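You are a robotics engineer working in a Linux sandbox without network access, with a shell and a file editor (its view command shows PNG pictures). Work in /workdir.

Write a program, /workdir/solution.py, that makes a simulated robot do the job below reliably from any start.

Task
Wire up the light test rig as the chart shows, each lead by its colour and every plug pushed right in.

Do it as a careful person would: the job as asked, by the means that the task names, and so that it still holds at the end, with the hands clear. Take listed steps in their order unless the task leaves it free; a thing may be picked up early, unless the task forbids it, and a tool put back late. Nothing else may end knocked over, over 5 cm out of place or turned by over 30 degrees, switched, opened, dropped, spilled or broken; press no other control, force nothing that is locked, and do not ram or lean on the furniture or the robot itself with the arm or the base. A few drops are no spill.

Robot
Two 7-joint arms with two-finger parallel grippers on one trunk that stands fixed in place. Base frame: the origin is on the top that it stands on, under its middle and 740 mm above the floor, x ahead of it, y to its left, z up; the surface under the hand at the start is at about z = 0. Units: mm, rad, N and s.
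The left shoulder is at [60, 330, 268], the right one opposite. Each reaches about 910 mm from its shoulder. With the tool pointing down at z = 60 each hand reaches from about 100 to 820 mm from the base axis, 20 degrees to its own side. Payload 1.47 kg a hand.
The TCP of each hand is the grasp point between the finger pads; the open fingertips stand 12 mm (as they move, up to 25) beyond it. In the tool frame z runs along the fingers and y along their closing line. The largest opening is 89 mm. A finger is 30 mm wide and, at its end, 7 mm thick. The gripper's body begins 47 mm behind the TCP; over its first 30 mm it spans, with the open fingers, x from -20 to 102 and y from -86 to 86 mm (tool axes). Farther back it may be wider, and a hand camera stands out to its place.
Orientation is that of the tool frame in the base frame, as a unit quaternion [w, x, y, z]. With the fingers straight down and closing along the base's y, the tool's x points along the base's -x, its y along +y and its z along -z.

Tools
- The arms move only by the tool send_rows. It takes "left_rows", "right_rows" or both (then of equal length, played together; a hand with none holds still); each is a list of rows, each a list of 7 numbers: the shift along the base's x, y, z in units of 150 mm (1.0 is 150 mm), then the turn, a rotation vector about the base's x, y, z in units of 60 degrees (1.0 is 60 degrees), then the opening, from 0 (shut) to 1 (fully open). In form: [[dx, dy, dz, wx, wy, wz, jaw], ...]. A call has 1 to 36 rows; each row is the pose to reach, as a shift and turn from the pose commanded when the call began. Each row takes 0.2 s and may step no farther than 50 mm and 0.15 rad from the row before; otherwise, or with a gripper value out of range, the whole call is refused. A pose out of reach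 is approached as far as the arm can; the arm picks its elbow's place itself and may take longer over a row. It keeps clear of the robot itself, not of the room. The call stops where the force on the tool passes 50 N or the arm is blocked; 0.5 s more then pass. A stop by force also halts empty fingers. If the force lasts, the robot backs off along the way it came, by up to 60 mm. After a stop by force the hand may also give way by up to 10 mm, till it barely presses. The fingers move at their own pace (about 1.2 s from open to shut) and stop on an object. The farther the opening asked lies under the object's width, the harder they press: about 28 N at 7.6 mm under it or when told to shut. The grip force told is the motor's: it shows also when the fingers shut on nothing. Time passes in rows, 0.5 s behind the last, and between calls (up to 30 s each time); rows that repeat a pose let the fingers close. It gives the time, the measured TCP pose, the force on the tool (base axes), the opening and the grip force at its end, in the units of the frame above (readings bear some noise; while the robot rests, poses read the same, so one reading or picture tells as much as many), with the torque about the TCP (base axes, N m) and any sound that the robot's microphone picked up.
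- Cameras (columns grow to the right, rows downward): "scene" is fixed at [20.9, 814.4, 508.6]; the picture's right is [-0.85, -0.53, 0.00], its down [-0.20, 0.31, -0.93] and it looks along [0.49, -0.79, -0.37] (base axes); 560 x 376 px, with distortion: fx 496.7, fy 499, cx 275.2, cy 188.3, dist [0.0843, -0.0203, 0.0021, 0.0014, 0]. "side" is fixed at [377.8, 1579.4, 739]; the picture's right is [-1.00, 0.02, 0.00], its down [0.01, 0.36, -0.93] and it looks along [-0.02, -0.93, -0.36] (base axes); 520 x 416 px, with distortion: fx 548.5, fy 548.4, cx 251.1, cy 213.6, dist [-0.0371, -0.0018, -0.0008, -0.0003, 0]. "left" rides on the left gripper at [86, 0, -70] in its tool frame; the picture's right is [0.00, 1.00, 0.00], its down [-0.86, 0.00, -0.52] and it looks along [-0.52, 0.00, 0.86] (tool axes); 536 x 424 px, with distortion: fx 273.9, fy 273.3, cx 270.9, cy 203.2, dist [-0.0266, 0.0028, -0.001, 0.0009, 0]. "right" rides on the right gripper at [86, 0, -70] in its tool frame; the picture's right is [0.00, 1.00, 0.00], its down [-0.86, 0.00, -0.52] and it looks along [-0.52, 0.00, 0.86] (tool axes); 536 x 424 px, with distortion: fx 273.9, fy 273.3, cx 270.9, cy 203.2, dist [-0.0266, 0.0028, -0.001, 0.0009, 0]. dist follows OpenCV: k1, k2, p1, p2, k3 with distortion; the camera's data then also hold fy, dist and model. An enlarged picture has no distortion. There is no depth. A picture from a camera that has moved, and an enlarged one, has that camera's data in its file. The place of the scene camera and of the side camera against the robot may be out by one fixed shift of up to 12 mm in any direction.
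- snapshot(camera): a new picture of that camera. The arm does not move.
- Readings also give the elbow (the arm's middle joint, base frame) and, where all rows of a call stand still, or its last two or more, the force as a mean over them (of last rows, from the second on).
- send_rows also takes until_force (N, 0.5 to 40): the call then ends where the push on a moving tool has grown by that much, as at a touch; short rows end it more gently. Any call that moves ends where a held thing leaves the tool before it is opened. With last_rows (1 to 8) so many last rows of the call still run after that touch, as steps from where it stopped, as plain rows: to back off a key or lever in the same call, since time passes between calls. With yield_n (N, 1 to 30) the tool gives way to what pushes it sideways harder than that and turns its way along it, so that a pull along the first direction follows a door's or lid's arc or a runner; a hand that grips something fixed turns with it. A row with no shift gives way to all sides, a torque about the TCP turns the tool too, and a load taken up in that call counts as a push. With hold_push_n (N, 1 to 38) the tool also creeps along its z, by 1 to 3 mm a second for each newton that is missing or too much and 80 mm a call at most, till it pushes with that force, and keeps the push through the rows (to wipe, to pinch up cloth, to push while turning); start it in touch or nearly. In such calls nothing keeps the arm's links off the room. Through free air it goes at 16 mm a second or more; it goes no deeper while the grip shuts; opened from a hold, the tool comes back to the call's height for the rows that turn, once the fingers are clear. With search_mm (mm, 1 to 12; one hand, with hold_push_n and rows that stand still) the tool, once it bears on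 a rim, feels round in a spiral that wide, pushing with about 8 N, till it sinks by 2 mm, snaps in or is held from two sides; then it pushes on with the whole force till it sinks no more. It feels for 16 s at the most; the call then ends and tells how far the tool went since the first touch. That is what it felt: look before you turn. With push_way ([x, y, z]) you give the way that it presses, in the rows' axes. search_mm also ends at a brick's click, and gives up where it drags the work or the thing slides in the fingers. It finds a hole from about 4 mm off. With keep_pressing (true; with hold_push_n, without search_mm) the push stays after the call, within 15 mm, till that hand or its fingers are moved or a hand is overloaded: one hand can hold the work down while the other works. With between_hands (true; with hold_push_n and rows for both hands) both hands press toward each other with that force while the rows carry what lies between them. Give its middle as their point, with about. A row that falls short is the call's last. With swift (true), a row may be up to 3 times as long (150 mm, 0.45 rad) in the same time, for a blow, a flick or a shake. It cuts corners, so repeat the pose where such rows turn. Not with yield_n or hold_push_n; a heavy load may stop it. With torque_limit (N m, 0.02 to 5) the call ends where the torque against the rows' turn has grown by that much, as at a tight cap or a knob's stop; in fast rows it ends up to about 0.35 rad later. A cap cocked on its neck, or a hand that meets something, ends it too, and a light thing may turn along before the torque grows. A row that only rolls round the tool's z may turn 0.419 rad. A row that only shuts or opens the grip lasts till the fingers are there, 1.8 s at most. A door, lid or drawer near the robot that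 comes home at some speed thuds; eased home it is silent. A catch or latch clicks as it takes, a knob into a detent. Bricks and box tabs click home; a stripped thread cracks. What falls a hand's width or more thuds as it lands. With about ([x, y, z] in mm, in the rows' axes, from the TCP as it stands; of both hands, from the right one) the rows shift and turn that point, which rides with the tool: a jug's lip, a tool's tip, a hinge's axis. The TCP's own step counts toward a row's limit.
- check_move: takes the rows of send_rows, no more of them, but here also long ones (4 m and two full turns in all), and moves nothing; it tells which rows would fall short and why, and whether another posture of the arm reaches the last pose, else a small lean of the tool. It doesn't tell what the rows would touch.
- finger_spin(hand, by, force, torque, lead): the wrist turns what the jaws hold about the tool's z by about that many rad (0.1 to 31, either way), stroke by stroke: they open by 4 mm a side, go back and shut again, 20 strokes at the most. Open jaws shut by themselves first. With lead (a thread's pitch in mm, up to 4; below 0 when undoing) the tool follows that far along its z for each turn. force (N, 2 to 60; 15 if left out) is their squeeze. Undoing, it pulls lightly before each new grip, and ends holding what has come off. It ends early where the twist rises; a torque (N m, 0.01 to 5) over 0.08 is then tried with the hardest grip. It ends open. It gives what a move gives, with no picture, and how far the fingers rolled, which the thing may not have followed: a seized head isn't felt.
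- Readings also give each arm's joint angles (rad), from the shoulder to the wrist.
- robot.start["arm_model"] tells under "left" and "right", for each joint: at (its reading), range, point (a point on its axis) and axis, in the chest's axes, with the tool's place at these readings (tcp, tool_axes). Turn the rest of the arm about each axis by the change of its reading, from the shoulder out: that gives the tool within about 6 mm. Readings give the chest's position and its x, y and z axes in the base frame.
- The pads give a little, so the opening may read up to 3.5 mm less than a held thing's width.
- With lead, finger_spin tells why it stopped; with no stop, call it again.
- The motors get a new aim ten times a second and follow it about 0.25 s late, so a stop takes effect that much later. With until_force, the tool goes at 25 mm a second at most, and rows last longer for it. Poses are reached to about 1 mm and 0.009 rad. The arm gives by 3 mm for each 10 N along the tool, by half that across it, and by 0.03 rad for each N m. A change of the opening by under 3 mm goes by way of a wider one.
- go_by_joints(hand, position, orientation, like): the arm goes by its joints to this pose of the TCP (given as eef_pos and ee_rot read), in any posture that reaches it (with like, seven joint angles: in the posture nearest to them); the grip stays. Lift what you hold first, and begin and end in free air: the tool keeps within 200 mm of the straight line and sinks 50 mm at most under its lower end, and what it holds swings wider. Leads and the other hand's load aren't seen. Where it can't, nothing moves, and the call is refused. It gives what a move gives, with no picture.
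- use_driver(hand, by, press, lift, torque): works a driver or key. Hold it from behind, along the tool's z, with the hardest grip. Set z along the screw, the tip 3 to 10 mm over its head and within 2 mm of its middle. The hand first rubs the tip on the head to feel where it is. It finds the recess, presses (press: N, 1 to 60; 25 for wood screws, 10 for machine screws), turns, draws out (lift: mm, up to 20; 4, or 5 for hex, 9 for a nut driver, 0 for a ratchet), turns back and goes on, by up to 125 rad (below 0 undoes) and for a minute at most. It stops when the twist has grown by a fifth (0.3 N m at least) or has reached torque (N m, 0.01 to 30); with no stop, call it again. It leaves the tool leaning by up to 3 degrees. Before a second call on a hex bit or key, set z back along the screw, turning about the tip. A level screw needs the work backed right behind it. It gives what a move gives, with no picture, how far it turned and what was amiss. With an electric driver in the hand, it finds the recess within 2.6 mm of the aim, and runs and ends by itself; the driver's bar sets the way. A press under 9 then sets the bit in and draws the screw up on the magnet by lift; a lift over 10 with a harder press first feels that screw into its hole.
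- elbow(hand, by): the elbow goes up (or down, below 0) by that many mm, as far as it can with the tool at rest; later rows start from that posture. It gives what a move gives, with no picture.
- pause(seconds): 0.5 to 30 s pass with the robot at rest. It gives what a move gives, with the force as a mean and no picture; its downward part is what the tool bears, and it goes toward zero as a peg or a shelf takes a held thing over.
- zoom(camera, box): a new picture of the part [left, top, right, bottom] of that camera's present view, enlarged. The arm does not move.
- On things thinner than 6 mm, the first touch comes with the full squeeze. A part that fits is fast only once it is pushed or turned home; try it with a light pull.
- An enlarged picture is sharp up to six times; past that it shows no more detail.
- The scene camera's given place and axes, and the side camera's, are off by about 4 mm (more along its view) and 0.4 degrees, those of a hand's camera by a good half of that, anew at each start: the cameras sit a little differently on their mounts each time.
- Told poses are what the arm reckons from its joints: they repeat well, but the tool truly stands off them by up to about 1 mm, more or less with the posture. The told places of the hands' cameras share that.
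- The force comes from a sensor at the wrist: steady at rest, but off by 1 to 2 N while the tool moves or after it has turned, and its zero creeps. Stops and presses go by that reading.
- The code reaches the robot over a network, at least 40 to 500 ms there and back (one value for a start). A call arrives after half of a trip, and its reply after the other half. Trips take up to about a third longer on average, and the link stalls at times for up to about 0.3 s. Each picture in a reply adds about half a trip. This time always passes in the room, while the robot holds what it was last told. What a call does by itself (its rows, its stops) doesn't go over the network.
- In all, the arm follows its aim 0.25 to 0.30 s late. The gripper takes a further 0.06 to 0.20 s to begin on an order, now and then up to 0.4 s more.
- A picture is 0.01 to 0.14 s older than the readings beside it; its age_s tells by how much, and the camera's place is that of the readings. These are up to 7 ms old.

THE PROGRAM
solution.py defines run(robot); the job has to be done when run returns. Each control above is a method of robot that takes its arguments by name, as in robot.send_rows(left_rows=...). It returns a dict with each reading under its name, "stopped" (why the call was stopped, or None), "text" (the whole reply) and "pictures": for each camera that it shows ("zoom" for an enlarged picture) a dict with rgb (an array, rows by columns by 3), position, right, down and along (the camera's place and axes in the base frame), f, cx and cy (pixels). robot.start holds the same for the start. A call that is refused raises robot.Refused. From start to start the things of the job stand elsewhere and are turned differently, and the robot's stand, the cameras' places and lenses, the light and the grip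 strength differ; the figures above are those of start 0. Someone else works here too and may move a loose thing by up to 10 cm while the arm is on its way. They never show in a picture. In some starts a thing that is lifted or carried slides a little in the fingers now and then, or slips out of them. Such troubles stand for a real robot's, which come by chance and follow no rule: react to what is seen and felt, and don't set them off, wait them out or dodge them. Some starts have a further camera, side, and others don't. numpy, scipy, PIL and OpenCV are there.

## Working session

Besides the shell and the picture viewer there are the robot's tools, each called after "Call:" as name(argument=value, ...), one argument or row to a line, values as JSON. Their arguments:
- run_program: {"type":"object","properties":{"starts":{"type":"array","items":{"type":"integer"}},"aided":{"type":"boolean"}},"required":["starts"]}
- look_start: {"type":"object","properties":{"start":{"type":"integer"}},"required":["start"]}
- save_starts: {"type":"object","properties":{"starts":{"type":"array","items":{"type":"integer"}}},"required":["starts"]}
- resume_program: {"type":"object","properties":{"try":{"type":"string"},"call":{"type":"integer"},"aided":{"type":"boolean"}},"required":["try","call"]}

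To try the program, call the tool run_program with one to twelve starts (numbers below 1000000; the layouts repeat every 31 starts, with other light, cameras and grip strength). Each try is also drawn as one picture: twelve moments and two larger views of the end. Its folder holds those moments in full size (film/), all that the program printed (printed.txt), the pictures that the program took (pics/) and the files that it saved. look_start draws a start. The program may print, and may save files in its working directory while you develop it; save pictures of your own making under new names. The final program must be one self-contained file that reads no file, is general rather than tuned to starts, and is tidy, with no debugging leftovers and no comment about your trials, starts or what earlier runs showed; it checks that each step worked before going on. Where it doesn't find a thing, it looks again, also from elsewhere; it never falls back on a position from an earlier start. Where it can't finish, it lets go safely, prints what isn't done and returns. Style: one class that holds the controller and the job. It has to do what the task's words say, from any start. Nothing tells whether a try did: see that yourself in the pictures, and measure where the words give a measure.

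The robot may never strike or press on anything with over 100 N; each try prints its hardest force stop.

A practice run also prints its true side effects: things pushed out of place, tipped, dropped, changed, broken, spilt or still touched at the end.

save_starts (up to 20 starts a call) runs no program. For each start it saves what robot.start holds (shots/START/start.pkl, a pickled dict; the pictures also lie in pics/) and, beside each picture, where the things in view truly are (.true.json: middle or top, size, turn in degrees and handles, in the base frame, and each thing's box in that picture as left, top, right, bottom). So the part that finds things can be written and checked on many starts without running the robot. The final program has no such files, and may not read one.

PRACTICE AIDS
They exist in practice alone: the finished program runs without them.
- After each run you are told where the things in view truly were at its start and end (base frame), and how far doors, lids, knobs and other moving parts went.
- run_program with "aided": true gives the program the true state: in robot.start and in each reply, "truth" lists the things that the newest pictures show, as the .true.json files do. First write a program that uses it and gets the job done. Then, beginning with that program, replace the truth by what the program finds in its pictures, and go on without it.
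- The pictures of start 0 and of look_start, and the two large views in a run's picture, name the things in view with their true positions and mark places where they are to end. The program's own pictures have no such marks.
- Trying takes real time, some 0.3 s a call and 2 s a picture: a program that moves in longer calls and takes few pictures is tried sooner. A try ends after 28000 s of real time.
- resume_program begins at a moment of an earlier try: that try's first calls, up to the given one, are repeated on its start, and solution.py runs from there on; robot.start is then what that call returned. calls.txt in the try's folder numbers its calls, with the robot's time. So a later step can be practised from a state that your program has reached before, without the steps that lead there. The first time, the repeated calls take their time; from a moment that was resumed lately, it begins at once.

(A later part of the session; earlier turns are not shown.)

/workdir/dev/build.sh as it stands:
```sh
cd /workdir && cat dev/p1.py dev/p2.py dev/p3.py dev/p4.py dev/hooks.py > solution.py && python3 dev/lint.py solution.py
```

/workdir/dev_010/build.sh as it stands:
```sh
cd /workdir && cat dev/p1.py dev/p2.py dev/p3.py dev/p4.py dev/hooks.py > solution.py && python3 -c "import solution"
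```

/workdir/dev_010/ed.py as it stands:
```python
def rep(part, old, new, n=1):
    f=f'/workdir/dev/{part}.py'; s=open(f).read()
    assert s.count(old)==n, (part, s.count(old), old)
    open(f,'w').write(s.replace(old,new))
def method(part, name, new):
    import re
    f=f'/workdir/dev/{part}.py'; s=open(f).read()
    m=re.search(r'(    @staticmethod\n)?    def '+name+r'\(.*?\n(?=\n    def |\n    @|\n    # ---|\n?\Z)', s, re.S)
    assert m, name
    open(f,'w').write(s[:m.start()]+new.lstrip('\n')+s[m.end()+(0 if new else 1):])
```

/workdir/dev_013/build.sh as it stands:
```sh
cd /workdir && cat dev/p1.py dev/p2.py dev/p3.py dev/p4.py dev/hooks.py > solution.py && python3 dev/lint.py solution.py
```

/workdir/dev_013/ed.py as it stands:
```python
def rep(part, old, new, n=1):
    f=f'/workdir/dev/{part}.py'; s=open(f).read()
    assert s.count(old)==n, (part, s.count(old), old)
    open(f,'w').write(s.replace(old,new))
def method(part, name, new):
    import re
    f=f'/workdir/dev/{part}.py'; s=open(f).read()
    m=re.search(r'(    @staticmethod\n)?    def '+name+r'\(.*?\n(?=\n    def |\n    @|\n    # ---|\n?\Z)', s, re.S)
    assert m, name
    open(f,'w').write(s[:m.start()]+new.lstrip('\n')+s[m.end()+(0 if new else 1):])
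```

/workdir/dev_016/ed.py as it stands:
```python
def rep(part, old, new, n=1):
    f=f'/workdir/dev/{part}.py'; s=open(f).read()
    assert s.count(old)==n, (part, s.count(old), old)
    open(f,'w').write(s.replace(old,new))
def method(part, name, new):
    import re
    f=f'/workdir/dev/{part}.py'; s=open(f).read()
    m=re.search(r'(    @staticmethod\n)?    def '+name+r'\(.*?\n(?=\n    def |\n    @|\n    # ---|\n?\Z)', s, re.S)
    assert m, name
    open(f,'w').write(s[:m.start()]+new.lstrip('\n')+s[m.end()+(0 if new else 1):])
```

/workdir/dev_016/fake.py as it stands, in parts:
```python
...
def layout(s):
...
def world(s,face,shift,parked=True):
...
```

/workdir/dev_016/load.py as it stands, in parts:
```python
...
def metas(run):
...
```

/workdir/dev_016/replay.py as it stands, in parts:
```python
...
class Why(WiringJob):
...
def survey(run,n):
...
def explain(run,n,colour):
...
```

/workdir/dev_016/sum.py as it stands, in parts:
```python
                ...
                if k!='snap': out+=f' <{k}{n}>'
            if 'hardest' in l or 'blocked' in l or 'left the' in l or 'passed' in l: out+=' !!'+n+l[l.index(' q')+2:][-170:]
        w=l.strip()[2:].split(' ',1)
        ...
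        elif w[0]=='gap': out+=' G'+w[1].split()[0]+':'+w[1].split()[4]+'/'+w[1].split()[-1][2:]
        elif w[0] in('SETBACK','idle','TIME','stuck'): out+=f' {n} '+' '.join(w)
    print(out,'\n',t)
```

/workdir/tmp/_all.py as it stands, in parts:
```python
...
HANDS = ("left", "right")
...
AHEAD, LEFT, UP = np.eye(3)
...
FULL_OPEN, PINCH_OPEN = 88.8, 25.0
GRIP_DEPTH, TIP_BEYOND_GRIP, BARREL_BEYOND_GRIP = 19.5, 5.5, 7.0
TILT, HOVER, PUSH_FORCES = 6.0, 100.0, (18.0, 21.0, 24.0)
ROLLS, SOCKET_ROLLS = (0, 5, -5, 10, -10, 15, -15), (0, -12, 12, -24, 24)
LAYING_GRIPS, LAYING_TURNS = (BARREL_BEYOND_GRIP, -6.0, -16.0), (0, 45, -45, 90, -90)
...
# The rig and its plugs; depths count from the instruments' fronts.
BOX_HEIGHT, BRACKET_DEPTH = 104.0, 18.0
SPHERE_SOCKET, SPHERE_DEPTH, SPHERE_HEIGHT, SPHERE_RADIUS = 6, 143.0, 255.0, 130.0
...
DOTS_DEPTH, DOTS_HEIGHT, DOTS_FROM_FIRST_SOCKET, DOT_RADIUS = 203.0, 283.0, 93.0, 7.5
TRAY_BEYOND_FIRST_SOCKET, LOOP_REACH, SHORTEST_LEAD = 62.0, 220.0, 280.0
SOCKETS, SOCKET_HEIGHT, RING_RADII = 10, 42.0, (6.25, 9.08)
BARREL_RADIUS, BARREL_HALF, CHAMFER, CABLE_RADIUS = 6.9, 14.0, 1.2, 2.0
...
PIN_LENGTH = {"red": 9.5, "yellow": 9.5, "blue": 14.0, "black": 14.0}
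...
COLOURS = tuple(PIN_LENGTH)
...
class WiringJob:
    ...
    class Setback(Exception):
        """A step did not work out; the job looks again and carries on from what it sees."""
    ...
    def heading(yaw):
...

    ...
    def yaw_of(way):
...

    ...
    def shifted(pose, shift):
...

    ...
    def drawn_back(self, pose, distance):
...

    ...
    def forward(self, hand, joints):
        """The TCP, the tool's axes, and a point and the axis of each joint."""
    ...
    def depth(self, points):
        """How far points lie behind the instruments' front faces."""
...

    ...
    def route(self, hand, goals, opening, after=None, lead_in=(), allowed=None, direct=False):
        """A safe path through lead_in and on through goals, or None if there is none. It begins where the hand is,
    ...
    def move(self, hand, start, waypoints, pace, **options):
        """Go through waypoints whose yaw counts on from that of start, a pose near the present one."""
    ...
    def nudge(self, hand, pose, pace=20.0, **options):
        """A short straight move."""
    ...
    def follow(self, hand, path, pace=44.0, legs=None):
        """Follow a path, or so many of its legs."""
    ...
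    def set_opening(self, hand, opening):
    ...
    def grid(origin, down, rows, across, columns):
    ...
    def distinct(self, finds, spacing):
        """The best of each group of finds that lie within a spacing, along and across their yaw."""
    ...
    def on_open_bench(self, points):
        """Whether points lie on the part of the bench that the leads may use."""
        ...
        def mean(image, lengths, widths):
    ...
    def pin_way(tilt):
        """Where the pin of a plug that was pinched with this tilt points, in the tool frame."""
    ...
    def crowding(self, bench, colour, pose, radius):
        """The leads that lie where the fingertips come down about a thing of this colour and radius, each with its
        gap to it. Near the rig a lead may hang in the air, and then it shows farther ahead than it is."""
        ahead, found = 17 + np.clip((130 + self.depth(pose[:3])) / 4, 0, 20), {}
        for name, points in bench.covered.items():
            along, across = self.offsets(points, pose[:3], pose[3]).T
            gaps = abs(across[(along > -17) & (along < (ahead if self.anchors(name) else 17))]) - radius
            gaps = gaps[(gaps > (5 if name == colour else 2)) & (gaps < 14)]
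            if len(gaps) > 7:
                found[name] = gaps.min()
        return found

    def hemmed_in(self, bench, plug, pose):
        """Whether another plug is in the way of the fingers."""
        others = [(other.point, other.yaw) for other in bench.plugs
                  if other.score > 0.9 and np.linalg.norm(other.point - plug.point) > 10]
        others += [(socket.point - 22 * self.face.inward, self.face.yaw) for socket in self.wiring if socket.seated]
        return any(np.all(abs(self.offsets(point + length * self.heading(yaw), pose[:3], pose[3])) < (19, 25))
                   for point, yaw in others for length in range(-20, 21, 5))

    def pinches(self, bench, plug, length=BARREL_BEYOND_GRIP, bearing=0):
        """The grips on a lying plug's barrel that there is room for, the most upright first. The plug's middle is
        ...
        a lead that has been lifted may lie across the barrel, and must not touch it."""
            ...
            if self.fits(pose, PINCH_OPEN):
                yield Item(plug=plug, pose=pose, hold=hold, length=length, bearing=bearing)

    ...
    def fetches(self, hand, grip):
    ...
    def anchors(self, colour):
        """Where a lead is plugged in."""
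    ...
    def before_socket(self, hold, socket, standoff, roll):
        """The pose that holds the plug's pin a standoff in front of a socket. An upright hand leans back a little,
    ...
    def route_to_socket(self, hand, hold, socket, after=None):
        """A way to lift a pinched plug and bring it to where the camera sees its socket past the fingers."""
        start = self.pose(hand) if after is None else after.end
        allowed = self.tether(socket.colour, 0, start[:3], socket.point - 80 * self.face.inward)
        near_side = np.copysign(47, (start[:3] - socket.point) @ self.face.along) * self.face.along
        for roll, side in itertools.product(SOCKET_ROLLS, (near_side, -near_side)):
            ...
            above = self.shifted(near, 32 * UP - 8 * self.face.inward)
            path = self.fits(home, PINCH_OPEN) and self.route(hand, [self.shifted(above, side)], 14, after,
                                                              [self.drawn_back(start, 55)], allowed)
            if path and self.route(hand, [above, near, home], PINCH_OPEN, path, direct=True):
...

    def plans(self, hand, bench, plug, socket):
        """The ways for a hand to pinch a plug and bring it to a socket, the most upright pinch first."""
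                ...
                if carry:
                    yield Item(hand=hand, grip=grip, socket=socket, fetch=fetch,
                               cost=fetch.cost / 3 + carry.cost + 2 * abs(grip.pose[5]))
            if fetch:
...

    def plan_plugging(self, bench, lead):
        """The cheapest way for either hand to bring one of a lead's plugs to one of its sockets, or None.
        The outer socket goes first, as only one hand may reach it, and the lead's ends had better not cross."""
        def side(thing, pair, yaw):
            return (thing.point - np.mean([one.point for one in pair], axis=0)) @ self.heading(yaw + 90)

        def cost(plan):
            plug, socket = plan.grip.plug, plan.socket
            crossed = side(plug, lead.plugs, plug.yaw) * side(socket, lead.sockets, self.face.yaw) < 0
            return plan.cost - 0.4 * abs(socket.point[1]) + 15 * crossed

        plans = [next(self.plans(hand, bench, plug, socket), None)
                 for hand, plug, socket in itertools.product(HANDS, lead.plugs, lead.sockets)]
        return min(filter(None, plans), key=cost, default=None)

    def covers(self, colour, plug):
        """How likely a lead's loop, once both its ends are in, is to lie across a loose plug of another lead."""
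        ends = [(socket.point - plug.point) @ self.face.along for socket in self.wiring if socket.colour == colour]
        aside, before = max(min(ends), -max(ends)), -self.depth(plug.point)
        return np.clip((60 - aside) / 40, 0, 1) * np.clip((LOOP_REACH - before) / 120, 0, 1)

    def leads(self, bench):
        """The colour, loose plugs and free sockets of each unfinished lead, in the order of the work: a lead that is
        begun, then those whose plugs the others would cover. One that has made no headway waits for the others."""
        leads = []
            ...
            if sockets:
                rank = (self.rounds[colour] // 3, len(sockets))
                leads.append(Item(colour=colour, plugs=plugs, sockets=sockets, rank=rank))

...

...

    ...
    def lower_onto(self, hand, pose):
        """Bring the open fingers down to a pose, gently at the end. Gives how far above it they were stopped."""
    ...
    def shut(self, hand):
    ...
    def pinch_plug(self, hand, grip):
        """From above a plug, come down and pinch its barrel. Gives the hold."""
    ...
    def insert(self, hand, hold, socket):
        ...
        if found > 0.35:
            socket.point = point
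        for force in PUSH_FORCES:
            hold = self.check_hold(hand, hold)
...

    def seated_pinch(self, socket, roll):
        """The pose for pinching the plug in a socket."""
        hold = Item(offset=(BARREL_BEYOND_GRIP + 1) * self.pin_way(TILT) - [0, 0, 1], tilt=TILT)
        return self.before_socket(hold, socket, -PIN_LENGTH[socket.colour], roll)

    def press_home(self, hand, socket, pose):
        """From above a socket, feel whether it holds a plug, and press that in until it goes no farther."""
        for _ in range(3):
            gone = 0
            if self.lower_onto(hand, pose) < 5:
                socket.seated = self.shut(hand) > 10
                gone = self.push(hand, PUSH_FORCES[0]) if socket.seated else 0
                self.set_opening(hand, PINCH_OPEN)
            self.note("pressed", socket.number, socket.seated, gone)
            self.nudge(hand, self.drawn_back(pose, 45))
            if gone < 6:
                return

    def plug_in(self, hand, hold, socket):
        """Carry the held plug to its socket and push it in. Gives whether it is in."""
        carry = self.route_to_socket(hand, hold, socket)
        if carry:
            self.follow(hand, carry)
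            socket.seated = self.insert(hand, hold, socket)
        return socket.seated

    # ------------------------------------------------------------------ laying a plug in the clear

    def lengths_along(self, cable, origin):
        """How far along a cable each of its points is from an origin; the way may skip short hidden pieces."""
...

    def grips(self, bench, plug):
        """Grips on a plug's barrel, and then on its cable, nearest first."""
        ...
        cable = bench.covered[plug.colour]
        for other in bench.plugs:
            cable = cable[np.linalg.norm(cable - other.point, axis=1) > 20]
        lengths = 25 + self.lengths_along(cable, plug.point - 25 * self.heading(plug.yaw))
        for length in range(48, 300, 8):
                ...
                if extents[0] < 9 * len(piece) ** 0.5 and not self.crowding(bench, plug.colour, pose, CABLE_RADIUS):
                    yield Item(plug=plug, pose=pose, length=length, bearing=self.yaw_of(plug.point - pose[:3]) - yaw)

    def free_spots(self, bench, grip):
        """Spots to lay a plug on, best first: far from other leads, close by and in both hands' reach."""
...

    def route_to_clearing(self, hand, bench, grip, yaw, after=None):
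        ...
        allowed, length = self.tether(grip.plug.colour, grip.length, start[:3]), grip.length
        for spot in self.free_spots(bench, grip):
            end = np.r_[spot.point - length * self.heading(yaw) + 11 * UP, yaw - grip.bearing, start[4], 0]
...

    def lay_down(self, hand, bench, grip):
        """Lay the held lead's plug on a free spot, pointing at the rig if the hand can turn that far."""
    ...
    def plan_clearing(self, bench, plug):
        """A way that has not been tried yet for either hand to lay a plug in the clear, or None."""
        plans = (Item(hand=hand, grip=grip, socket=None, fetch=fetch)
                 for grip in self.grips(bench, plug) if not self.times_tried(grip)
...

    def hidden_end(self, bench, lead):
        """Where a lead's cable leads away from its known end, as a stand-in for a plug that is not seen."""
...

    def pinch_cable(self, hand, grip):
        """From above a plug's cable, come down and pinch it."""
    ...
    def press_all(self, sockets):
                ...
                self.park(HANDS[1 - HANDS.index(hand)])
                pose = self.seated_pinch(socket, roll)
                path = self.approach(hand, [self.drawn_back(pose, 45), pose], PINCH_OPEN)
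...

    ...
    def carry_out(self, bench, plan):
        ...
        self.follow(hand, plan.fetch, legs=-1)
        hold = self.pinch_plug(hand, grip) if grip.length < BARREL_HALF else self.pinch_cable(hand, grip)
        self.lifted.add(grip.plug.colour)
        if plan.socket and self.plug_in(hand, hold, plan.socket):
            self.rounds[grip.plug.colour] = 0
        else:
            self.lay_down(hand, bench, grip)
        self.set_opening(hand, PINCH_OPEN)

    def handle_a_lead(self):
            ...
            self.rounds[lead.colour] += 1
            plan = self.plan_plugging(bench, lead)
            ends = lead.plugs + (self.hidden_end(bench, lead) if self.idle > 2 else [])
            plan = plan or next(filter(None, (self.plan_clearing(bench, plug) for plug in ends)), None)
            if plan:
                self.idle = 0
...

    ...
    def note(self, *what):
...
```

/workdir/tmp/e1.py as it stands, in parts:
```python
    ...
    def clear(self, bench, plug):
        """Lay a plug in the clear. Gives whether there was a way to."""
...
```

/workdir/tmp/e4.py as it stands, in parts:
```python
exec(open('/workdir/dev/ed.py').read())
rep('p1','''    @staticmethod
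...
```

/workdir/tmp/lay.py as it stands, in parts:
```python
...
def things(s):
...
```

View /workdir/tmp/a.png

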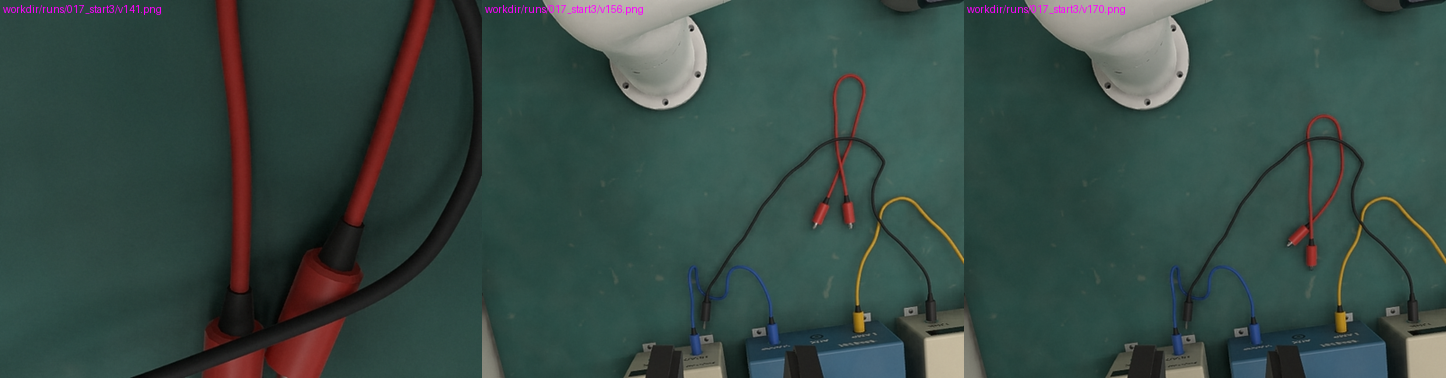

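```bash
cd /workdir && cat > tmp/t.py <<'EOF'
exec(open('/workdir/dev/fake.py').read())
for s in range(16):
    T=things(s); face,shift,plugs=layout(s)
    L=[round(np.linalg.norm(np.diff(np.array(t['corners']),axis=0),axis=1).sum()) for t in T if t['name'].endswith(' lead')]
    print(s,face,shift,L,[(p.colour[:3],int(face-p.point[0]),int(p.point[1]-shift),int(p.yaw)) for p in plugs[1::2]])
print([t for t in things(0) if t['name']=='red lead'])
EOF
python3 tmp/t.py | cut -c1-700
```

```text
0 455 0 [340, 344, 227, 577] [('red', 190, -176, 92), ('yel', 101, -15, -79), ('blu', 52, -150, 87), ('bla', 189, -36, -67)]
1 455 0 [225, 227, 227, 578] [('red', 207, -116, 69), ('yel', 60, 109, -115), ('blu', 77, -122, 55), ('bla', 111, 54, -72)]
2 455 -50 [341, 225, 226, 337] [('red', 281, 22, 98), ('yel', 88, 142, -92), ('blu', 49, -42, 69), ('bla', 203, -69, -92)]
3 455 0 [340, 345, 339, 531] [('red', 209, -128, 108), ('yel', 40, -15, -82), ('blu', 108, -158, 119), ('bla', 155, 106, -75)]
4 455 0 [230, 225, 335, 578] [('red', 85, -16, 120), ('yel', 108, 84, -117), ('blu', 41, -96, 115), ('bla', 172, -36, -70)]
5 355 50 [340, 344, 337, 335] [('red', 180, -89, 110), ('yel', 52, 39, -90), ('blu', 64, -46, 116), ('bla', 195, 73, -113)]
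6 455 -100 [341, 344, 339, 337] [('red', 167, -178, 88), ('yel', 68, 44, -73), ('blu', 60, -108, 97), ('bla', 189, -9, -94)]
7 455 0 [223, 230, 339, 578] [('red', 240, -54, 81), ('yel', 35, 176, -110), ('blu', 39, -88, 107), ('bla', 101, -16, -81)]
8 405 -50 [339, 226, 337, 561] [('red', 280, -16, 97), ('yel', 61, 173, -104), ('blu', 97, -101, 90), ('bla', 184, 40, -121)]
9 455 50 [340, 225, 338, 337] [('red', 266, 8, 118), ('yel', 36, -34, -98), ('blu', 146, -84, 104), ('bla', 133, -1, -101)]
10 455 0 [223, 344, 340, 337] [('red', 158, -172, 72), ('yel', 45, -6, -63), ('blu', 146, -77, 58), ('bla', 185, 27, -101)]
11 455 -50 [224, 345, 226, 337] [('red', 201, -139, 84), ('yel', 69, 97, -59), ('blu', 41, -129, 85), ('bla', 228, 41, -118)]
12 455 0 [341, 345, 225, 338] [('red', 113, -5, 92), ('yel', 35, 126, -53), ('blu', 15, -118, 97), ('bla', 235, 106, -106)]
13 405 -50 [341, 342, 331, 578] [('red', 177, -162, 124), ('yel', 70, -4, -85), ('blu', 43, -121, 121), ('bla', 138, -86, -88)]
14 455 100 [222, 343, 228, 330] [('red', 254, -79, 55), ('yel', 55, 33, -87), ('blu', 21, -123, 110), ('bla', 172, 76, -108)]
15 355 0 [223, 225, 226, 550] [('red', 222, -77, 84), ('yel', 60, 4, -94), ('blu', 42, -179, 80), ('bla', 126, -85, -127)]
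[{'name': 'red lead', 'centre': [250.0, -282.0, 3.0], 'corners': [[226.0, -199.0, 7.0], [242.0, -355.0, 2.0], [267.0, -355.0, 2.0], [266.0, -197.0, 7.0]], 'top_z': 7.0, 'box': [268, 209, 284, 224]}]
```

```bash
cd /workdir && grep -A19 "^#65 " runs/017_start2/log.txt | cut -c1-170 | tail -15;  grep -A19 "^#82 " runs/017_start2/log.txt | grep -E "hold|socket |refine" | cut -c1-170; grep -A19 "^#106 " runs/017_start1/log.txt | grep -E "hold|socket |refine" | cut -c1-170; grep "\* face" runs/017_start[12]/log.txt; grep -h "\* hold" runs/017_start*/log.txt | tr -d '[]' | awk '{printf "%.1f ", -$3+$6*0.8} END {print ""}'
```

```text
#68 zoom right see_plug<pinch_plug [('black plug', [212.0, -117.0, 7.0], -2.0, 90)]
   * hover (black [254.0 -120.5] -90.00 1.24) (black [212.0 -117.5] -95.00 1.24) (black [252.5 -87.5] 100.00 0.63)
   * refine black [212.0 -117.5 6.9] -95.00 1.24 [1.2 2.3 -0.8 2.8] 0.46
   * pinch [213.5 -107.6 7.5 -92.2 6.0 0.00]
#69 t=101.6 (179) right lower_onto<pinch_plug n=3 [213.4 -105.8 25.1 -92.2 6.3 -0.04] F[1.1 1.1 -0.10] w24.9 q 
#70 t=103.6 (182) right lower_onto<pinch_plug n=5 [213.0 -107.6 7.8 -92.2 6.2 -0.12] F[-0.4 -0.6 0.8] w24.9 q ['stopped in row 5 (right hand): the force on the tool chang
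#71 t=105.0 (184) right set_opening<shut<pinch_plug n=1 [213.1 -107.6 7.8 -92.2 6.2 0.04] F[-0.10 -0.4 0.00] w14.0 q 
#72 t=108.6 (195) right  n=15 [403.5 -352.6 74.9 -0.2 6.0 0.01] F[-0.6 -0.8 0.10] w14.0 q[1.0 -0.5 -1.1 2.7 -0.7 0.7 -2.7] 
#73 zoom right see_socket<insert [('black plug', [412.0, -353.0, 74.0], 65.0, 90)]
   * socket 10 [452.7 -399.3 42.0] [450.4 -396.9 46.9] 0.67
#74 zoom right see_hold<check_hold<insert [('black plug', [412.0, -353.0, 74.0], 66.0, 90)]
   * hold [-6.9 0.00 1.7] [0.4 0.6 -0.12 -0.3] 0.64
#75 t=113.4 (211) right lay_down n=16 [220.9 -45.1 58.1 -0.2 5.8 0.2] F[-0.5 -0.7 0.20] w14.0 q[1.3 -0.20 -0.3 2.8 -0.3 0.5 -1.8] 
#76 t=114.4 (214) right lower_onto<lay_down n=2 [219.4 -44.6 28.8 -0.2 5.8 0.2] F[-0.10 -0.8 0.20] w14.0 q 
#77 t=116.0 (218) right lower_onto<lay_down n=5 [220.8 -44.8 19.9 -0.2 5.8 0.4] F[-0.20 0.6 -0.3] w14.0 q ['stopped in row 5 (right hand): the force on the tool changed b
   * refine black [272.0 -120.5 6.9] -65.00 1.16 [-0.20 2.6 -1.3 1.9] 0.44
   * socket 5 [452.6 -9.9 42.0] [450.1 -9.8 46.9] 0.69
#91 zoom right see_hold<check_hold<insert [('black plug', [413.0, -58.0, 73.0], 92.0, 91)]
   * hold [-6.9 0.00 1.6] [0.2 0.09 -0.4 -1.1] 0.60
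   * refine yellow [356.0 124.0 6.9] -115.00 1.46 [1.2 1.5 -0.7 0.13] 0.53
   * socket 4 [452.3 101.1 42.0] [450.4 101.7 45.8] 0.87
#115 zoom right see_hold<check_hold<insert [('yellow plug', [414.0, 148.0, 74.0], -113.0, 91)]
   * hold [-7.0 0.00 1.0] [-0.17 -0.06 -0.7 -1.0] 0.71
runs/017_start1/log.txt:   * face [453.0 0.00 0.00] 0.00 -580.00
runs/017_start1/log.txt:   * face [451.9 0.00 0.00] -0.09 -580.00
runs/017_start2/log.txt:   * face [457.0 -2.0 0.00] -0.25 -628.20
runs/017_start2/log.txt:   * face [453.2 0.00 0.00] -0.01 -628.20
6.2 7.4 5.3 5.9 6.8 6.1 6.3 7.1 7.2 7.1 6.9 7.1 6.5 6.0 7.3 6.4 7.4 7.4 7.2 8.4 7.2 7.0 6.8 6.5 7.6 6.2 6.8 7.5 6.3 7.2 7.4 6.2 7.3 8.0 6.8 7.0 7.8 8.1 6.7 7.5 7.4 6.5 6.0 7.0 6.1 7.7 5.1 7.7 6.4 7.1 7.2 7.1 4.0 6.9 6.3 7.2 6.8 6.2 7.1 6.7 6.5 6.5 6.7 7.5 6.2 7.2 6.0 6.6 7.0 6.3 7.0 7.0 5.9 8.2 7.9 8.7 6.2 6.9 7.3 11.8 12.2 12.0 8.0 6.7 6.2 6.4 6.2 7.1 7.0 7.6 6.5 7.8 7.5 6.4 7.5 7.7 8.6 7.3 8.0 
```

```bash
cd /workdir && cat > tmp/e.py <<'EOF'
exec(open('/workdir/dev/ed.py').read())
rep('p4','''            socket.point = point
''','''            socket.point = point - self.depth(point) * self.face.inward
''')
# tether
method('p4','anchors','''
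    def plugged(self, colour):
        """The sockets that hold a plug of this lead."""
        return [socket for socket in self.wiring if socket.colour == colour and socket.seated]

    def span(self, colour):
        """How far apart a lead's sockets are."""
        return np.ptp([socket.point @ self.face.along for socket in self.wiring if socket.colour == colour])
''')
rep('p4','(ahead if self.anchors(name) else 17)','(ahead if self.plugged(name) else 17)')
method('p4','tether','''
    def tether(self, colour, length, start):
        """A test that a lead, taken up at start and a length from its loose plug, does not tug at its other end."""
        slack = max(SHORT_LEAD - 120, self.span(colour) + 90) - length
        reaches = [(socket.point, max(slack, 12 + np.linalg.norm(start - socket.point)))
                   for socket in self.plugged(colour)]
        return lambda pose: all(np.linalg.norm(pose[:3] - anchor) < reach for anchor, reach in reaches)
''')
rep('p4','self.tether(socket.colour, 0, start[:3], socket.point - 80 * self.face.inward)','self.tether(socket.colour, 0, start[:3])')
rep('p1','TRAY_BEYOND_FIRST_SOCKET, LOOP_REACH, SHORTEST_LEAD = 62.0, 220.0, 280.0','TRAY_BEYOND_FIRST_SOCKET, LOOP_REACH, SHORT_LEAD = 62.0, 220.0, 400.0')
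rep('p4','rank = (self.rounds[colour] // 3, len(sockets))','rank = (self.rounds[colour] // 4, len(sockets), self.span(colour) > LOOP_REACH)')
rep('p4','''begun, then those whose plugs the others would cover. One that has made no headway waits for the others."""''',
'''begun, then those whose plugs the others would cover, and last a long one, which sweeps the bench.
        One that has made no headway waits for the others."""''')
rep('p4','''        near_side = np.copysign(47,''','''        lift = [self.drawn_back(start, 55)] if start[2] < HOVER else []
        near_side = np.copysign(47,''')
rep('p4','''self.route(hand, [self.shifted(above, side)], 14, after,
                                                              [self.drawn_back(start, 55)], allowed)''','''self.route(hand, [self.shifted(above, side)], 14, after, lift, allowed)''')
# press
method('p4','seated_pinch','''
    def seated_pinch(self, socket, roll):
        """The grip on the plug in a socket."""
        hold = Item(offset=BARREL_BEYOND_GRIP * self.pin_way(TILT) - [0, 0, 1], tilt=TILT)
        return Item(plug=Item(colour=socket.colour, point=socket.point), hold=hold, length=BARREL_BEYOND_GRIP, bearing=0,
                    pose=self.before_socket(hold, socket, -PIN_LENGTH[socket.colour], roll), take=self.draw_out)
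''')
method('p4','press_home','''
    def press_home(self, hand, socket, pose):
        """From above a socket, feel whether it holds a plug, and press that in until it goes no farther."""
        if self.lower_onto(hand, pose) < 5:
            socket.seated = self.shut(hand) > 10
            if socket.seated:
                self.nudge(hand, self.shifted(pose, 16 * self.face.inward), pace=1.2, until_force=14)
            self.note("pressed", socket.number, socket.seated, self.pose(hand)[0] - pose[0])
            self.set_opening(hand, PINCH_OPEN)
        self.nudge(hand, self.drawn_back(pose, 45))

    def draw_out(self, hand, grip):
        """From above a lead's one plugged-in end, pinch the plug and pull it out. Gives the hold."""
        if self.lower_onto(hand, grip.pose) > 5:
            raise self.Setback(f"something is in the fingers' way at the {grip.plug.colour} plug's socket")
        self.shut(hand)
        self.plugged(grip.plug.colour)[0].seated = False
        self.nudge(hand, self.shifted(grip.pose, -30 * self.face.inward), pace=3)
        if self.state[hand + "_gripper_width"] < 10:
            raise self.Setback(f"the {grip.plug.colour} plug is not in the fingers")
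        return grip.hold
''')
rep('p4','pose = self.seated_pinch(socket, roll)','pose = self.seated_pinch(socket, roll).pose')
rep('p4','yield Item(plug=plug, pose=pose, hold=hold, length=length, bearing=bearing)','yield Item(plug=plug, pose=pose, hold=hold, length=length, bearing=bearing, take=self.pinch_plug)')
rep('p4','''yield Item(plug=plug, pose=pose, length=length, bearing=self.yaw_of(plug.point - pose[:3]) - yaw)''','''yield Item(plug=plug, pose=pose, length=length, bearing=self.yaw_of(plug.point - pose[:3]) - yaw,
                               take=self.pinch_cable)''')
method('p4','lengths_along','''
    @staticmethod
    def lengths_along(cable, origin):
        """How far along a cable each of its points is from an origin; the way may skip short hidden pieces."""
        tree = cKDTree(np.vstack([origin, cable])[:, :2])
        steps = tree.sparse_distance_matrix(tree, 45).tocsr()
        steps.data += 2 * np.maximum(steps.data - 18, 0)
        return dijkstra(steps, indices=0)[1:]
''')
rep('p4','''        for other in bench.plugs:
            cable = cable[np.linalg.norm(cable - other.point, axis=1) > 20]
''','''        for other in self.sure_plugs(bench):
            cable = cable[np.linalg.norm(cable - other.point, axis=1) > 20]
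''')
rep('p4','''        others = [(other.point, other.yaw) for other in bench.plugs
                  if other.score > 0.9 and np.linalg.norm(other.point - plug.point) > 10]
''','''        others = [(other.point, other.yaw) for other in self.sure_plugs(bench)
                  if np.linalg.norm(other.point - plug.point) > 10]
''')
rep('p4','''    def hemmed_in(''','''    @staticmethod
    def sure_plugs(bench):
        return [plug for plug in bench.plugs if plug.score > 0.85]

    def hemmed_in(''')
method('p4','free_spots','''
    def free_spots(self, bench, plug, length, room):
        """Spots to lay a plug on with a length of cable behind it, best first:
        with room around them, close by and in both hands' reach."""
        along, depths = self.face.along, np.arange(45 + room, 300, 15)
        spots = self.grid(self.face.point, -self.face.inward, depths, along, np.arange(-390, 391, 15))
        spots = spots[self.on_open_bench(spots + (room + 25) * along) & self.on_open_bench(spots - 150 * along)]
        clutter = [points for colour, points in bench.covered.items() if colour != plug.colour]
        clutter += [other.point + np.outer([-25, 0, 25], self.heading(other.yaw))
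                    for other in self.sure_plugs(bench) if other is not plug]
        scores = (8 * np.minimum(cKDTree(np.vstack(clutter)).query(spots)[0], room)
                  - np.linalg.norm(spots - plug.point, axis=1)
                  - 2 * np.maximum(abs(spots[:, 1]) - 180, 0) - 3 * np.maximum(200 + length - spots[:, 0], 0))
        allowed = self.tether(plug.colour, 0, plug.point)
        return self.distinct([Item(point=spot, yaw=0, score=score) for spot, score in zip(spots, scores)
                              if allowed(spot + 40 * UP)], 25)[:12]
''')
rep('p4','self.free_spots(bench, grip)','self.free_spots(bench, grip.plug, length, 45)')
method('p4','hidden_end','''
    def hoist(self, hand, bench, plan):
        """Lift a lead by the held plug until its other plug hangs free, and let that down on a free spot."""
        start = self.pose(hand)
        bench = Item(covered=bench.covered, plugs=[plug for plug in bench.plugs if plug.colour != plan.twin.colour])
        for spot, yaw in itertools.product(self.free_spots(bench, plan.twin, 0, 70), (start[3], 60, -60, 0)):
            goals = [np.r_[point[:2] + 45 * self.heading(yaw)[:2], SHORT_LEAD + height, yaw, start[4], 0]
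                     for point, height in ((plan.twin.point, -20), (plan.twin.point, 80), (spot.point, 80), (spot.point, -30))]
            path = self.route(hand, goals, 14, lead_in=[self.drawn_back(start, 55)])
            if path and self.route_to_socket(hand, plan.grip.hold, plan.socket, path):
                self.note("hoist", plan.twin.point, spot.point, yaw)
                self.follow(hand, path, legs=-3)
                return self.follow(hand, Item(ready=None, start=path.end, waypoints=path.waypoints[-3:]), pace=16)

    def plan_hoisting(self, lead):
        """A way to draw out a lead's one plugged-in end, so as to hoist the other from where it cannot be taken."""
        for socket, roll, hand in itertools.product(self.plugged(lead.colour), SOCKET_ROLLS, HANDS):
            grip = self.seated_pinch(socket, roll)
            for fetch in self.fetches(hand, grip):
                return Item(hand=hand, grip=grip, socket=socket, fetch=fetch, twin=(lead.plugs + [grip.plug])[0], cost=0)
        return None
''')
rep('p4','''                    yield Item(hand=hand, grip=grip, socket=socket, fetch=fetch,
''','''                    yield Item(hand=hand, grip=grip, socket=socket, fetch=fetch, twin=None,
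''')
rep('p4','Item(hand=hand, grip=grip, socket=None, fetch=fetch)','Item(hand=hand, grip=grip, socket=None, fetch=fetch, twin=None)')
rep('p4','''        return min(filter(None, plans), key=cost, default=None)
''','''        plan = min(filter(None, plans), key=cost, default=None)
        for plug in lead.plugs:
            if plan and plug is not plan.grip.plug and self.depth(plug.point) > -CRAMPED:
                plan.twin = plug
        return plan
''')
rep('p1','BOX_HEIGHT, BRACKET_DEPTH = 104.0, 18.0','BOX_HEIGHT, BRACKET_DEPTH, CRAMPED = 104.0, 18.0, 56.0')
rep('p4','''        hold = self.pinch_plug(hand, grip) if grip.length < BARREL_HALF else self.pinch_cable(hand, grip)
        self.lifted.add(grip.plug.colour)
''','''        hold = grip.take(hand, grip)
        self.lifted.add(grip.plug.colour)
        if plan.twin:
            self.hoist(hand, bench, plan)
''')
rep('p4','''            plan = self.plan_plugging(bench, lead)
            ends = lead.plugs + (self.hidden_end(bench, lead) if self.idle > 2 else [])
            plan = plan or next(filter(None, (self.plan_clearing(bench, plug) for plug in ends)), None)
''','''            plan = self.plan_plugging(bench, lead)
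            plan = plan or next(filter(None, (self.plan_clearing(bench, plug) for plug in lead.plugs)), None)
            plan = plan or ((lead.plugs or self.idle > 2) and self.plan_hoisting(lead))
''')
rep('p4','''            self.rounds[grip.plug.colour] = 0
        else:
            self.lay_down(hand, bench, grip)
''','''            self.lay_down(hand, bench, grip)
''')
rep('p4','if plan.socket and self.plug_in(hand, hold, plan.socket):','if not (plan.socket and self.plug_in(hand, hold, plan.socket)):')
rep('p4','self.rounds[colour] // 4','self.rounds[colour] // 7')
rep('sum',"w[0] in('SETBACK','idle','TIME','stuck')","w[0] in('SETBACK','idle','TIME','hoist')")
rep('sum',"""if 'hardest' in l or 'blocked' in l or 'left the' in l or 'passed' in l: out+=' !!'+n+l[l.index(' q')+2:][-170:]""","""out+=''.join(f' !!{n}:{k}' for k in re.findall(r'blocked|left the|limit at \\d+',l))""")
EOF
python3 tmp/e.py && sh dev/build.sh; cat > tmp/t.py <<'EOF'
exec(open('/workdir/dev/replay.py').read())
import time
for run,n,c in (('017_start0',139,'yellow'),('017_start1',157,'red'),('017_start7',46,'blue'),('017_start3',310,'black'),('017_start2',116,'black')):
    t=time.time(); j,b,p=explain(run,n,c)
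    L=[l for l in j.leads(b) if l.colour==c][0]
    for q in L.plugs:
        Why.why.clear(); G=list(j.grips(b,q)); p=j.plan_clearing(b,q); print('  grips',q.point.round(),round(q.score,2),[(g.length,*g.pose[[0,1,3,5]].astype(int).tolist()) for g in G[::2]][:8], p and (p.grip.length,p.cost))
        for k,v in Why.why.most_common(3): print('      ',v,*k)
    p=j.plan_hoisting(L); print('  hoist',p and p.hand, round(time.time()-t))
EOF
python3 tmp/t.py
```

```text
017_start0 139 wall -582 bumps 0 [(array([376.,  -4.]), np.float64(-59.99999999999999), 0), (array([354.,  -6.]), np.float64(-85.00000000000001), 0)] [array([454.,  98.,  42.]), array([455., -62.,  42.])] None
  grips [376.  -4.   7.] 1.37 [] None
  grips [354.  -6.   7.] 1.37 [] None
  hoist None 2
017_start1 157 wall -580 bumps 0 [(array([ 239., -112.]), np.float64(59.99999999999999), 0), (array([ 254., -120.]), np.float64(59.99999999999999), 0)] [array([452., 310.,  42.]), array([452., 160.,  42.])] None
  grips [ 239. -112.    7.] 1.29 [] None
  grips [ 254. -120.    7.] 1.01 [] None
  hoist None 1
017_start7 46 wall -580 bumps 0 [(array([ 412., -101.]), np.float64(90.0), 0)] [array([ 454., -179.,   42.])] None
  grips [ 412. -101.    7.] 1.54 [(48, 412, -148, 94, 0), (56, 413, -157, -90, 0), (64, 413, -166, -85, 0), (72, 413, -173, -87, 0), (80, 414, -180, -85, 0), (88, 415, -189, 97, 0), (96, 415, -197, -86, 0), (104, 416, -205, 90, 0)] None
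  hoist right 2
017_start3 310 wall -634 bumps 0 [(array([ 401., -326.]), np.float64(-30.00000000000003), 0)] [array([ 454., -400.,   42.])] None
  grips [ 401. -326.    7.] 0.99 [(152, 312, -224, -45, 0), (160, 306, -219, -46, 0), (168, 300, -212, -41, 0), (176, 294, -207, -42, 0), (184, 289, -202, -48, 0), (192, 284, -195, -53, 0), (200, 279, -189, -50, 0), (208, 273, -183, -46, 0)] (152, 0)
  hoist left 2
017_start2 116 wall -628 bumps 0 [(array([ 290., -140.]), np.float64(-10.000000000000004), 7)] [array([ 457., -399.,   42.])] None
  grips [ 290. -140.    7.] 1.19 [(7.0, 283, -138, -10, 0), (7.0, 283, -138, -10, -5), (7.0, 283, -138, -10, -10), (7.0, 283, -137, -10, -15), (7.0, 283, -138, -190, 5), (7.0, 283, -138, -190, 10), (7.0, 283, -137, -190, 15), (-6.0, 295, -141, -10, 0)] (7.0, 0)
       4 right descents limit6 (280, -140, 20, -20)
       2 right descents limit3 (200, -160, 120, -20)
       2 right descents limit6 (280, -160, 140, -20)
  hoist left 3
```

```bash
cd /workdir && nproc && cat > tmp/t.py <<'EOF'
exec(open('/workdir/dev/fake.py').read())
from multiprocessing import Pool
def one(a):
    face,sy,x,y=a
    j=world(0,face,sy+350 if sy<-240 else 0); b=Item(plugs=[],covered={c:np.empty((0,3)) for c in COLOURS}); s=Item(point=np.array([face,sy,42.]),colour='black'); out=''
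    for yaw in range(-180,180,30):
        p=Item(colour='black',point=np.array([x,y,6.9]),yaw=yaw,score=1)
        r=[next(j.plans(h,b,p,s),None) is not None for h in HANDS]; out+='.LRB'[r[0]+2*r[1]]
    return out
if __name__=='__main__':
    P=[(220,-150),(220,0),(220,150),(330,-300),(330,-150),(330,0),(330,150)]
    print(P)
    with Pool(4) as p:
        for face,sy in ((455,-450),(455,-350),(455,-240),(455,0),(405,-400)):
            print(face,sy,*p.map(one,[(face,sy,min(x,face-90),y) for x,y in P]),flush=True)
EOF
OMP_NUM_THREADS=1 timeout 560 python3 tmp/t.py
```

```text
2
[(220, -150), (220, 0), (220, 150), (330, -300), (330, -150), (330, 0), (330, 150)]
455 -450 RRRRRRRRRRRR RRRRRRRR.RRR RRRRRRRRRRRR RRRRRRRRRRRR RRRRRRRRRRRR RRRRRRRRRRRR RRRRRRRRRRRR
455 -350 BBRRBBBBBBBB BBRRRBBBLBBB BBRRRBBBBBBB RBRRRBBBBBRB RBRRRBBBBBBB RBRRRBBBBBBB RBRRRBBBBBBB
455 -240 BBRRBBBBBBBB BBRRRBBBLBBB BBRRBBBBBBBB BBRRBBBBBBBB BBRRBBBBBBBB BBRRRBBBLBBB BBRRRBBBBBBB
455 0 BBBRBBBLLLLB BBBRRBBBLLBB BBRRBBBBBLBB BBBRBBBBBBBB BBRRBBBLLLBB BBBRRBBBLLBB BBBRRBBBBLBB
405 -400 BBRRBBBBBBBB BBRRRBBBLBBB BBRRRBBBBBBB ..RRRBBBBBB. ..RRRBBBBBB. ..RRRBBBBBB. ..RRRBBBBBB.
```

```bash
cd /workdir && cat > tmp/e.py <<'EOF'
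exec(open('/workdir/dev/ed.py').read())
method('p4','grips','''
    def grips(self, bench, plug):
        """Grips on a plug's barrel, and then on its cable, nearest first."""
        for length, bearing in itertools.product(LAYING_GRIPS, (0, 180)):
            yield from itertools.islice(self.pinches(bench, plug, length, bearing), 3)
        cable = bench.covered[plug.colour]
        for other in self.sure_plugs(bench):
            cable = cable[np.linalg.norm(cable - other.point, axis=1) > 20]
        lengths = 25 + self.lengths_along(cable, plug.point - 25 * self.heading(plug.yaw))
        places = [Item(point=point, yaw=0, score=-length) for point, length in zip(cable, lengths) if 46 < length < 300]
        for place in self.distinct(places, 9):
            piece = cable[np.linalg.norm(cable - place.point, axis=1) < 11]
            for yaw in self.yaw_of(np.linalg.svd(piece - piece.mean(axis=0))[2][0]) + np.array([0, 180]):
                pose = np.r_[piece.mean(axis=0)[:2], TIP_BEYOND_GRIP - 1, yaw, 0, 0]
                if len(piece) > 7 and not self.crowding(bench, plug.colour, pose, CABLE_RADIUS):
                    yield Item(plug=plug, pose=pose, length=-place.score, take=self.pinch_cable,
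                               bearing=self.yaw_of(plug.point - pose[:3]) - yaw)
''')
EOF
python3 tmp/e.py && sh dev/build.sh; cat > tmp/t.py <<'EOF'
exec(open('/workdir/dev/replay.py').read())
import time
for run,n,c in (('017_start0',139,'yellow'),('017_start1',157,'red'),('016_start2',219,'black')):
    t=time.time(); j,b=survey(run,n); j.lifted={'black'}
    L=[l for l in j.leads(b) if l.colour==c][0]
    for q in L.plugs:
        Why.why.clear(); G=list(j.grips(b,q)); p=j.plan_clearing(b,q); print('  grips',q.point.round(),round(q.score,2),[(int(g.length),*g.pose[[0,1,3]].astype(int).tolist()) for g in G[::2]][:8], p and (p.grip.length,p.cost))
        for k,v in Why.why.most_common(3): print('      ',v,*k)
EOF
python3 tmp/t.py
```

```text
  grips [376.  -4.   7.] 1.37 [(119, 345, 85, -76), (119, 324, 75, -53), (127, 319, 82, -56), (129, 342, 95, -74), (136, 314, 89, -58), (139, 339, 105, -76), (144, 311, 96, 114), (149, 338, 115, -82)] (np.float64(119.07822519364125), 0)
       6 left descents limit6 (320, 80, 100, -60)
       5 left descents ik (320, 80, 20, -60)
       5 left route_to_clearing limit6 (360, 0, 100, -60)
  grips [354.  -6.   7.] 1.37 [(107, 323, 76, -54), (108, 345, 83, -76), (116, 318, 83, -56), (118, 343, 93, -74), (124, 314, 90, -59), (128, 340, 103, 105), (136, 309, 101, -66), (138, 338, 114, -82)] (np.float64(107.54070431371379), 0)
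       5 left descents limit6 (320, 80, 100, -60)
       5 left descents ik (320, 80, 20, -60)
       2 left descents limit6 (320, 80, 60, -60)
  grips [ 239. -112.    7.] 1.29 [(66, 205, -165, 57), (75, 200, -172, 56), (87, 194, -182, 56), (97, 187, -191, 55), (105, 217, -199, 65), (107, 182, -198, 58), (116, 212, -209, 66), (118, 176, -209, 63)] (np.float64(66.10343432153412), 0)
       12 right descents limit3 (180, -200, 100, -120)
       12 right descents limit3 (220, -200, 60, 60)
       11 right descents limit3 (200, -180, 60, -120)
  grips [ 254. -120.    7.] 1.01 [(86, 200, -172, 56), (90, 217, -199, 65), (97, 194, -182, 56), (100, 212, -209, 66), (108, 187, -191, 55), (111, 208, -218, 65), (117, 182, -198, 58), (123, 203, -230, 66)] (np.float64(86.28776725255689), 0)
       12 right descents limit3 (220, -200, 60, 60)
       12 right descents limit3 (180, -200, 100, -120)
       11 right descents limit3 (200, -180, 60, -120)
  grips [ 281. -107.    7.] 1.02 [(46, 250, -80, -11), (47, 234, -100, -9), (54, 244, -79, -11), (57, 225, -98, -11), (64, 234, -76, -13), (67, 214, -95, -14), (75, 224, -74, -13), (78, 204, -92, -19)] (np.float64(46.09274775455033), 0)
  grips [275. -88.   7.] 1.0 [(46, 230, -75, -15), (52, 238, -100, -9), (56, 220, -73, -14), (61, 228, -99, -12), (66, 210, -71, -10), (71, 218, -96, -13), (77, 199, -69, -10), (81, 208, -94, -17)] (np.float64(46.07090372047794), 0)
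```

```bash
cd /workdir && cat > tmp/e.py <<'EOF'
exec(open('/workdir/dev/ed.py').read())
rep('p4','''            for fetch in self.fetches(hand, grip):
                return Item(hand=hand, grip=grip, socket=socket, fetch=fetch, twin=(lead.plugs + [grip.plug])[0], cost=0)
''','''            unseen = Item(colour=lead.colour, point=socket.point - 150 * self.face.inward)
            for fetch in self.fetches(hand, grip):
                return Item(hand=hand, grip=grip, socket=socket, fetch=fetch, twin=(lead.plugs + [unseen])[0], cost=0)
''')
EOF
python3 tmp/e.py && sh dev/build.sh; cat > tmp/t.py <<'EOF'
exec(open('/workdir/dev/replay.py').read())
import time
def test(run,n,c):
    j,b=survey(run,n); L=[l for l in j.leads(b) if l.colour==c][0]
    p=j.plan_plugging(b,L) or j.plan_hoisting(L); h=p.hand
    if not p.twin: print(run,c,'no twin'); return
    tcp,ax=j.forward(h,p.fetch.joints)[:2]; j.state=dict(j.state); j.state.update({h+'_joint angles':p.fetch.joints,h+'_eef_pos':tcp,h+'_ee_rot':np.roll(Rotation.from_matrix(ax).as_quat(),1)})
    out=[]; j.note=lambda *a:out.append(a); j.follow=lambda *a,**k:None; t=time.time(); Why.why.clear(); j.hoist(h,b,p); print(run,c,h,p.socket.number,out,round(time.time()-t,1),Why.why.most_common(2))
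test('017_start7',46,'blue')
for s in (2,3,7,9,11,12,13,5):
    run=f'017_start{s}'; n=[k for k,m in metas(run).items() if m['who'].startswith('survey')][1]
    for c in ('blue','yellow'): test(run,n,c)
EOF
python3 tmp/t.py | sed 's/np.float64//g; s/array//g' | cut -c1-230
```

```text
017_start7 blue right 9 [('hoist', ([ 411.5, -101. ,    6.9]), ([ 339.25, -119.84,    0.  ]), 60)] 0.2 [(('right', 'hoist', 'limit6', (440, -200, 240, 0)), 1), (('right', 'hoist', 'ik', (420, -180, 280, 0)), 1)]
017_start2 blue left 9 [] 0.4 []
017_start2 yellow no twin
017_start3 blue no twin
017_start3 yellow right 6 [('hoist', ([414.5, -14. ,   6.9]), ([308.3 , -29.92,   0.  ]), (-79.99599757479747))] 0.4 []
017_start7 blue left 9 [] 0.4 []
017_start7 yellow right 4 [] 0.4 []
017_start9 blue no twin
017_start9 yellow right 4 [('hoist', ([414.5,  14.5,   6.9]), ([219.04, 135.07,   0.  ]), (-99.9982964010444))] 0.5 []
017_start11 blue right 9 [('hoist', ([ 414.5, -183.5,    6.9]), ([ 339.14, -134.59,    0.  ]), (85.00000399002107))] 0.6 [(('right', 'route_to_socket', 'room', (440, -160, 220, 40)), 2), (('right', 'route_to_socket', 'limit6', (40
017_start11 yellow no twin
017_start12 blue left 9 [] 0.5 []
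017_start12 yellow right 6 [] 0.4 []
017_start13 blue right 9 [('hoist', ([ 363.5, -174.5,    6.9]), ([ 288.37, -210.12,    0.  ]), (119.99997904041494))] 0.7 [(('right', 'route_to_socket', 'limit6', (360, -300, 80, 0)), 3), (('right', 'route_to_socket', 'limit6', (3
017_start13 yellow no twin
017_start5 blue no twin
017_start5 yellow right 4 [('hoist', ([300.5,  89.5,   6.9]), ([194.06,  45.01,   0.  ]), (-89.9985536077547))] 0.3 []
```

```bash
cd /workdir && cat > tmp/e.py <<'EOF'
exec(open('/workdir/dev/ed.py').read())
method('p4','hoist','''
    def route_to_hoist(self, bench, plan, after=None):
        """A way to lift a lead by the held plug until its twin hangs over a free spot, and to let that down there."""
        hand, start = plan.hand, self.pose(plan.hand) if after is None else after.end
        bench = Item(covered=bench.covered, plugs=[plug for plug in bench.plugs if plug.colour != plan.twin.colour])
        for spot, yaw in itertools.product(self.free_spots(bench, plan.twin, 0, 75), (start[3], 60, -60, 0)):
            goals = [np.r_[spot.point + 45 * self.heading(yaw) + (SHORT_LEAD + height) * UP, yaw, start[4], 0]
                     for height in (-40, 50, -30)]
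            path = self.route(hand, goals, 14, after, [self.drawn_back(start, 55)])
            if path and self.route_to_socket(hand, plan.grip.hold, plan.socket, path):
                if after is None: self.note("hoist", plan.twin.point, spot.point, yaw)
                return path
        return None
''')
rep('p4','''        if plan.twin:
            self.hoist(hand, bench, plan)
''','''        hoist = plan.twin and self.route_to_hoist(bench, plan)
        if hoist:
            self.follow(hand, hoist, legs=-2)
            self.move(hand, hoist.end, hoist.waypoints[-2:], pace=8)
''')
method('p4','plan_plugging','''
    def plan_plugging(self, bench, lead):
        """The cheapest way for either hand to bring one of a lead's plugs to one of its sockets, or None.
        The outer socket goes first, as only one hand may reach it, and the lead's ends had better not cross.
        A twin plug that lies too near the rig for the hands is hoisted away from there on the way."""
        def side(thing, pair, yaw):
            return (thing.point - np.mean([one.point for one in pair], axis=0)) @ self.heading(yaw + 90)

        def cost(plan):
            plug, socket = plan.grip.plug, plan.socket
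            crossed = side(plug, lead.plugs, plug.yaw) * side(socket, lead.sockets, self.face.yaw) < 0
            stranded = plan.twin is not None and not self.route_to_hoist(bench, plan, plan.fetch)
            return plan.cost - 0.4 * abs(socket.point[1]) + 15 * crossed + 60 * stranded

        plans = [plan for hand, plug, socket in itertools.product(HANDS, lead.plugs, lead.sockets)
                 for plan in itertools.islice(self.plans(hand, bench, plug, socket), 1)]
        for plan, twin in itertools.product(plans, lead.plugs):
            if twin is not plan.grip.plug and self.depth(twin.point) > -CRAMPED:
                plan.twin = twin
        return min(plans, key=cost, default=None)
''')
EOF
python3 tmp/e.py && sh dev/build.sh; sed -i 's/j.hoist(h,b,p)/j.route_to_hoist(b,p)/; s/,Why.why.most_common(2)//' tmp/t.py; python3 tmp/t.py | sed 's/np.float64//g; s/array//g' | grep -v "no twin" | cut -c1-230
```

```text
017_start7 blue right 9 [('hoist', ([ 411.5, -101. ,    6.9]), ([ 334.25, -119.84,    0.  ]), 60)] 0.1
017_start2 blue left 9 [('hoist', ([408.5, -92. ,   6.9]), ([333.2 , -14.98,   0.  ]), (69.99773791609749))] 0.3
017_start3 yellow right 6 [('hoist', ([414.5, -14. ,   6.9]), ([303.3 , -29.92,   0.  ]), (-79.99599757479747))] 0.3
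017_start7 blue left 9 [('hoist', ([417.5, -89. ,   6.9]), ([ 304.25, -119.79,    0.  ]), (104.99934582411778))] 0.4
017_start7 yellow right 4 [('hoist', ([417.5, 178. ,   6.9]), ([214.58, 120.33,   0.  ]), (-109.99982501209321))] 0.4
017_start9 yellow right 4 [('hoist', ([414.5,  14.5,   6.9]), ([214.05, 150.08,   0.  ]), (-99.9982964010444))] 0.4
017_start11 blue right 9 [('hoist', ([ 414.5, -183.5,    6.9]), ([ 334.19, -119.57,    0.  ]), (85.00000399002107))] 0.6
017_start12 blue left 9 [('hoist', ([ 440. , -119. ,    6.9]), ([ 229.64, -149.89,    0.  ]), (95.02500536154186))] 0.4
017_start12 yellow right 6 [('hoist', ([420.5, 122.5,   6.9]), ([304.78, 135.08,   0.  ]), (-54.99767106394054))] 0.4
017_start13 blue right 9 [('hoist', ([ 363.5, -174.5,    6.9]), ([ 148.26, -105.27,    0.  ]), (119.99997904041494))] 0.6
017_start5 yellow right 4 [('hoist', ([300.5,  89.5,   6.9]), ([189.06,  45.01,   0.  ]), (-89.9985536077547))] 0.3
```

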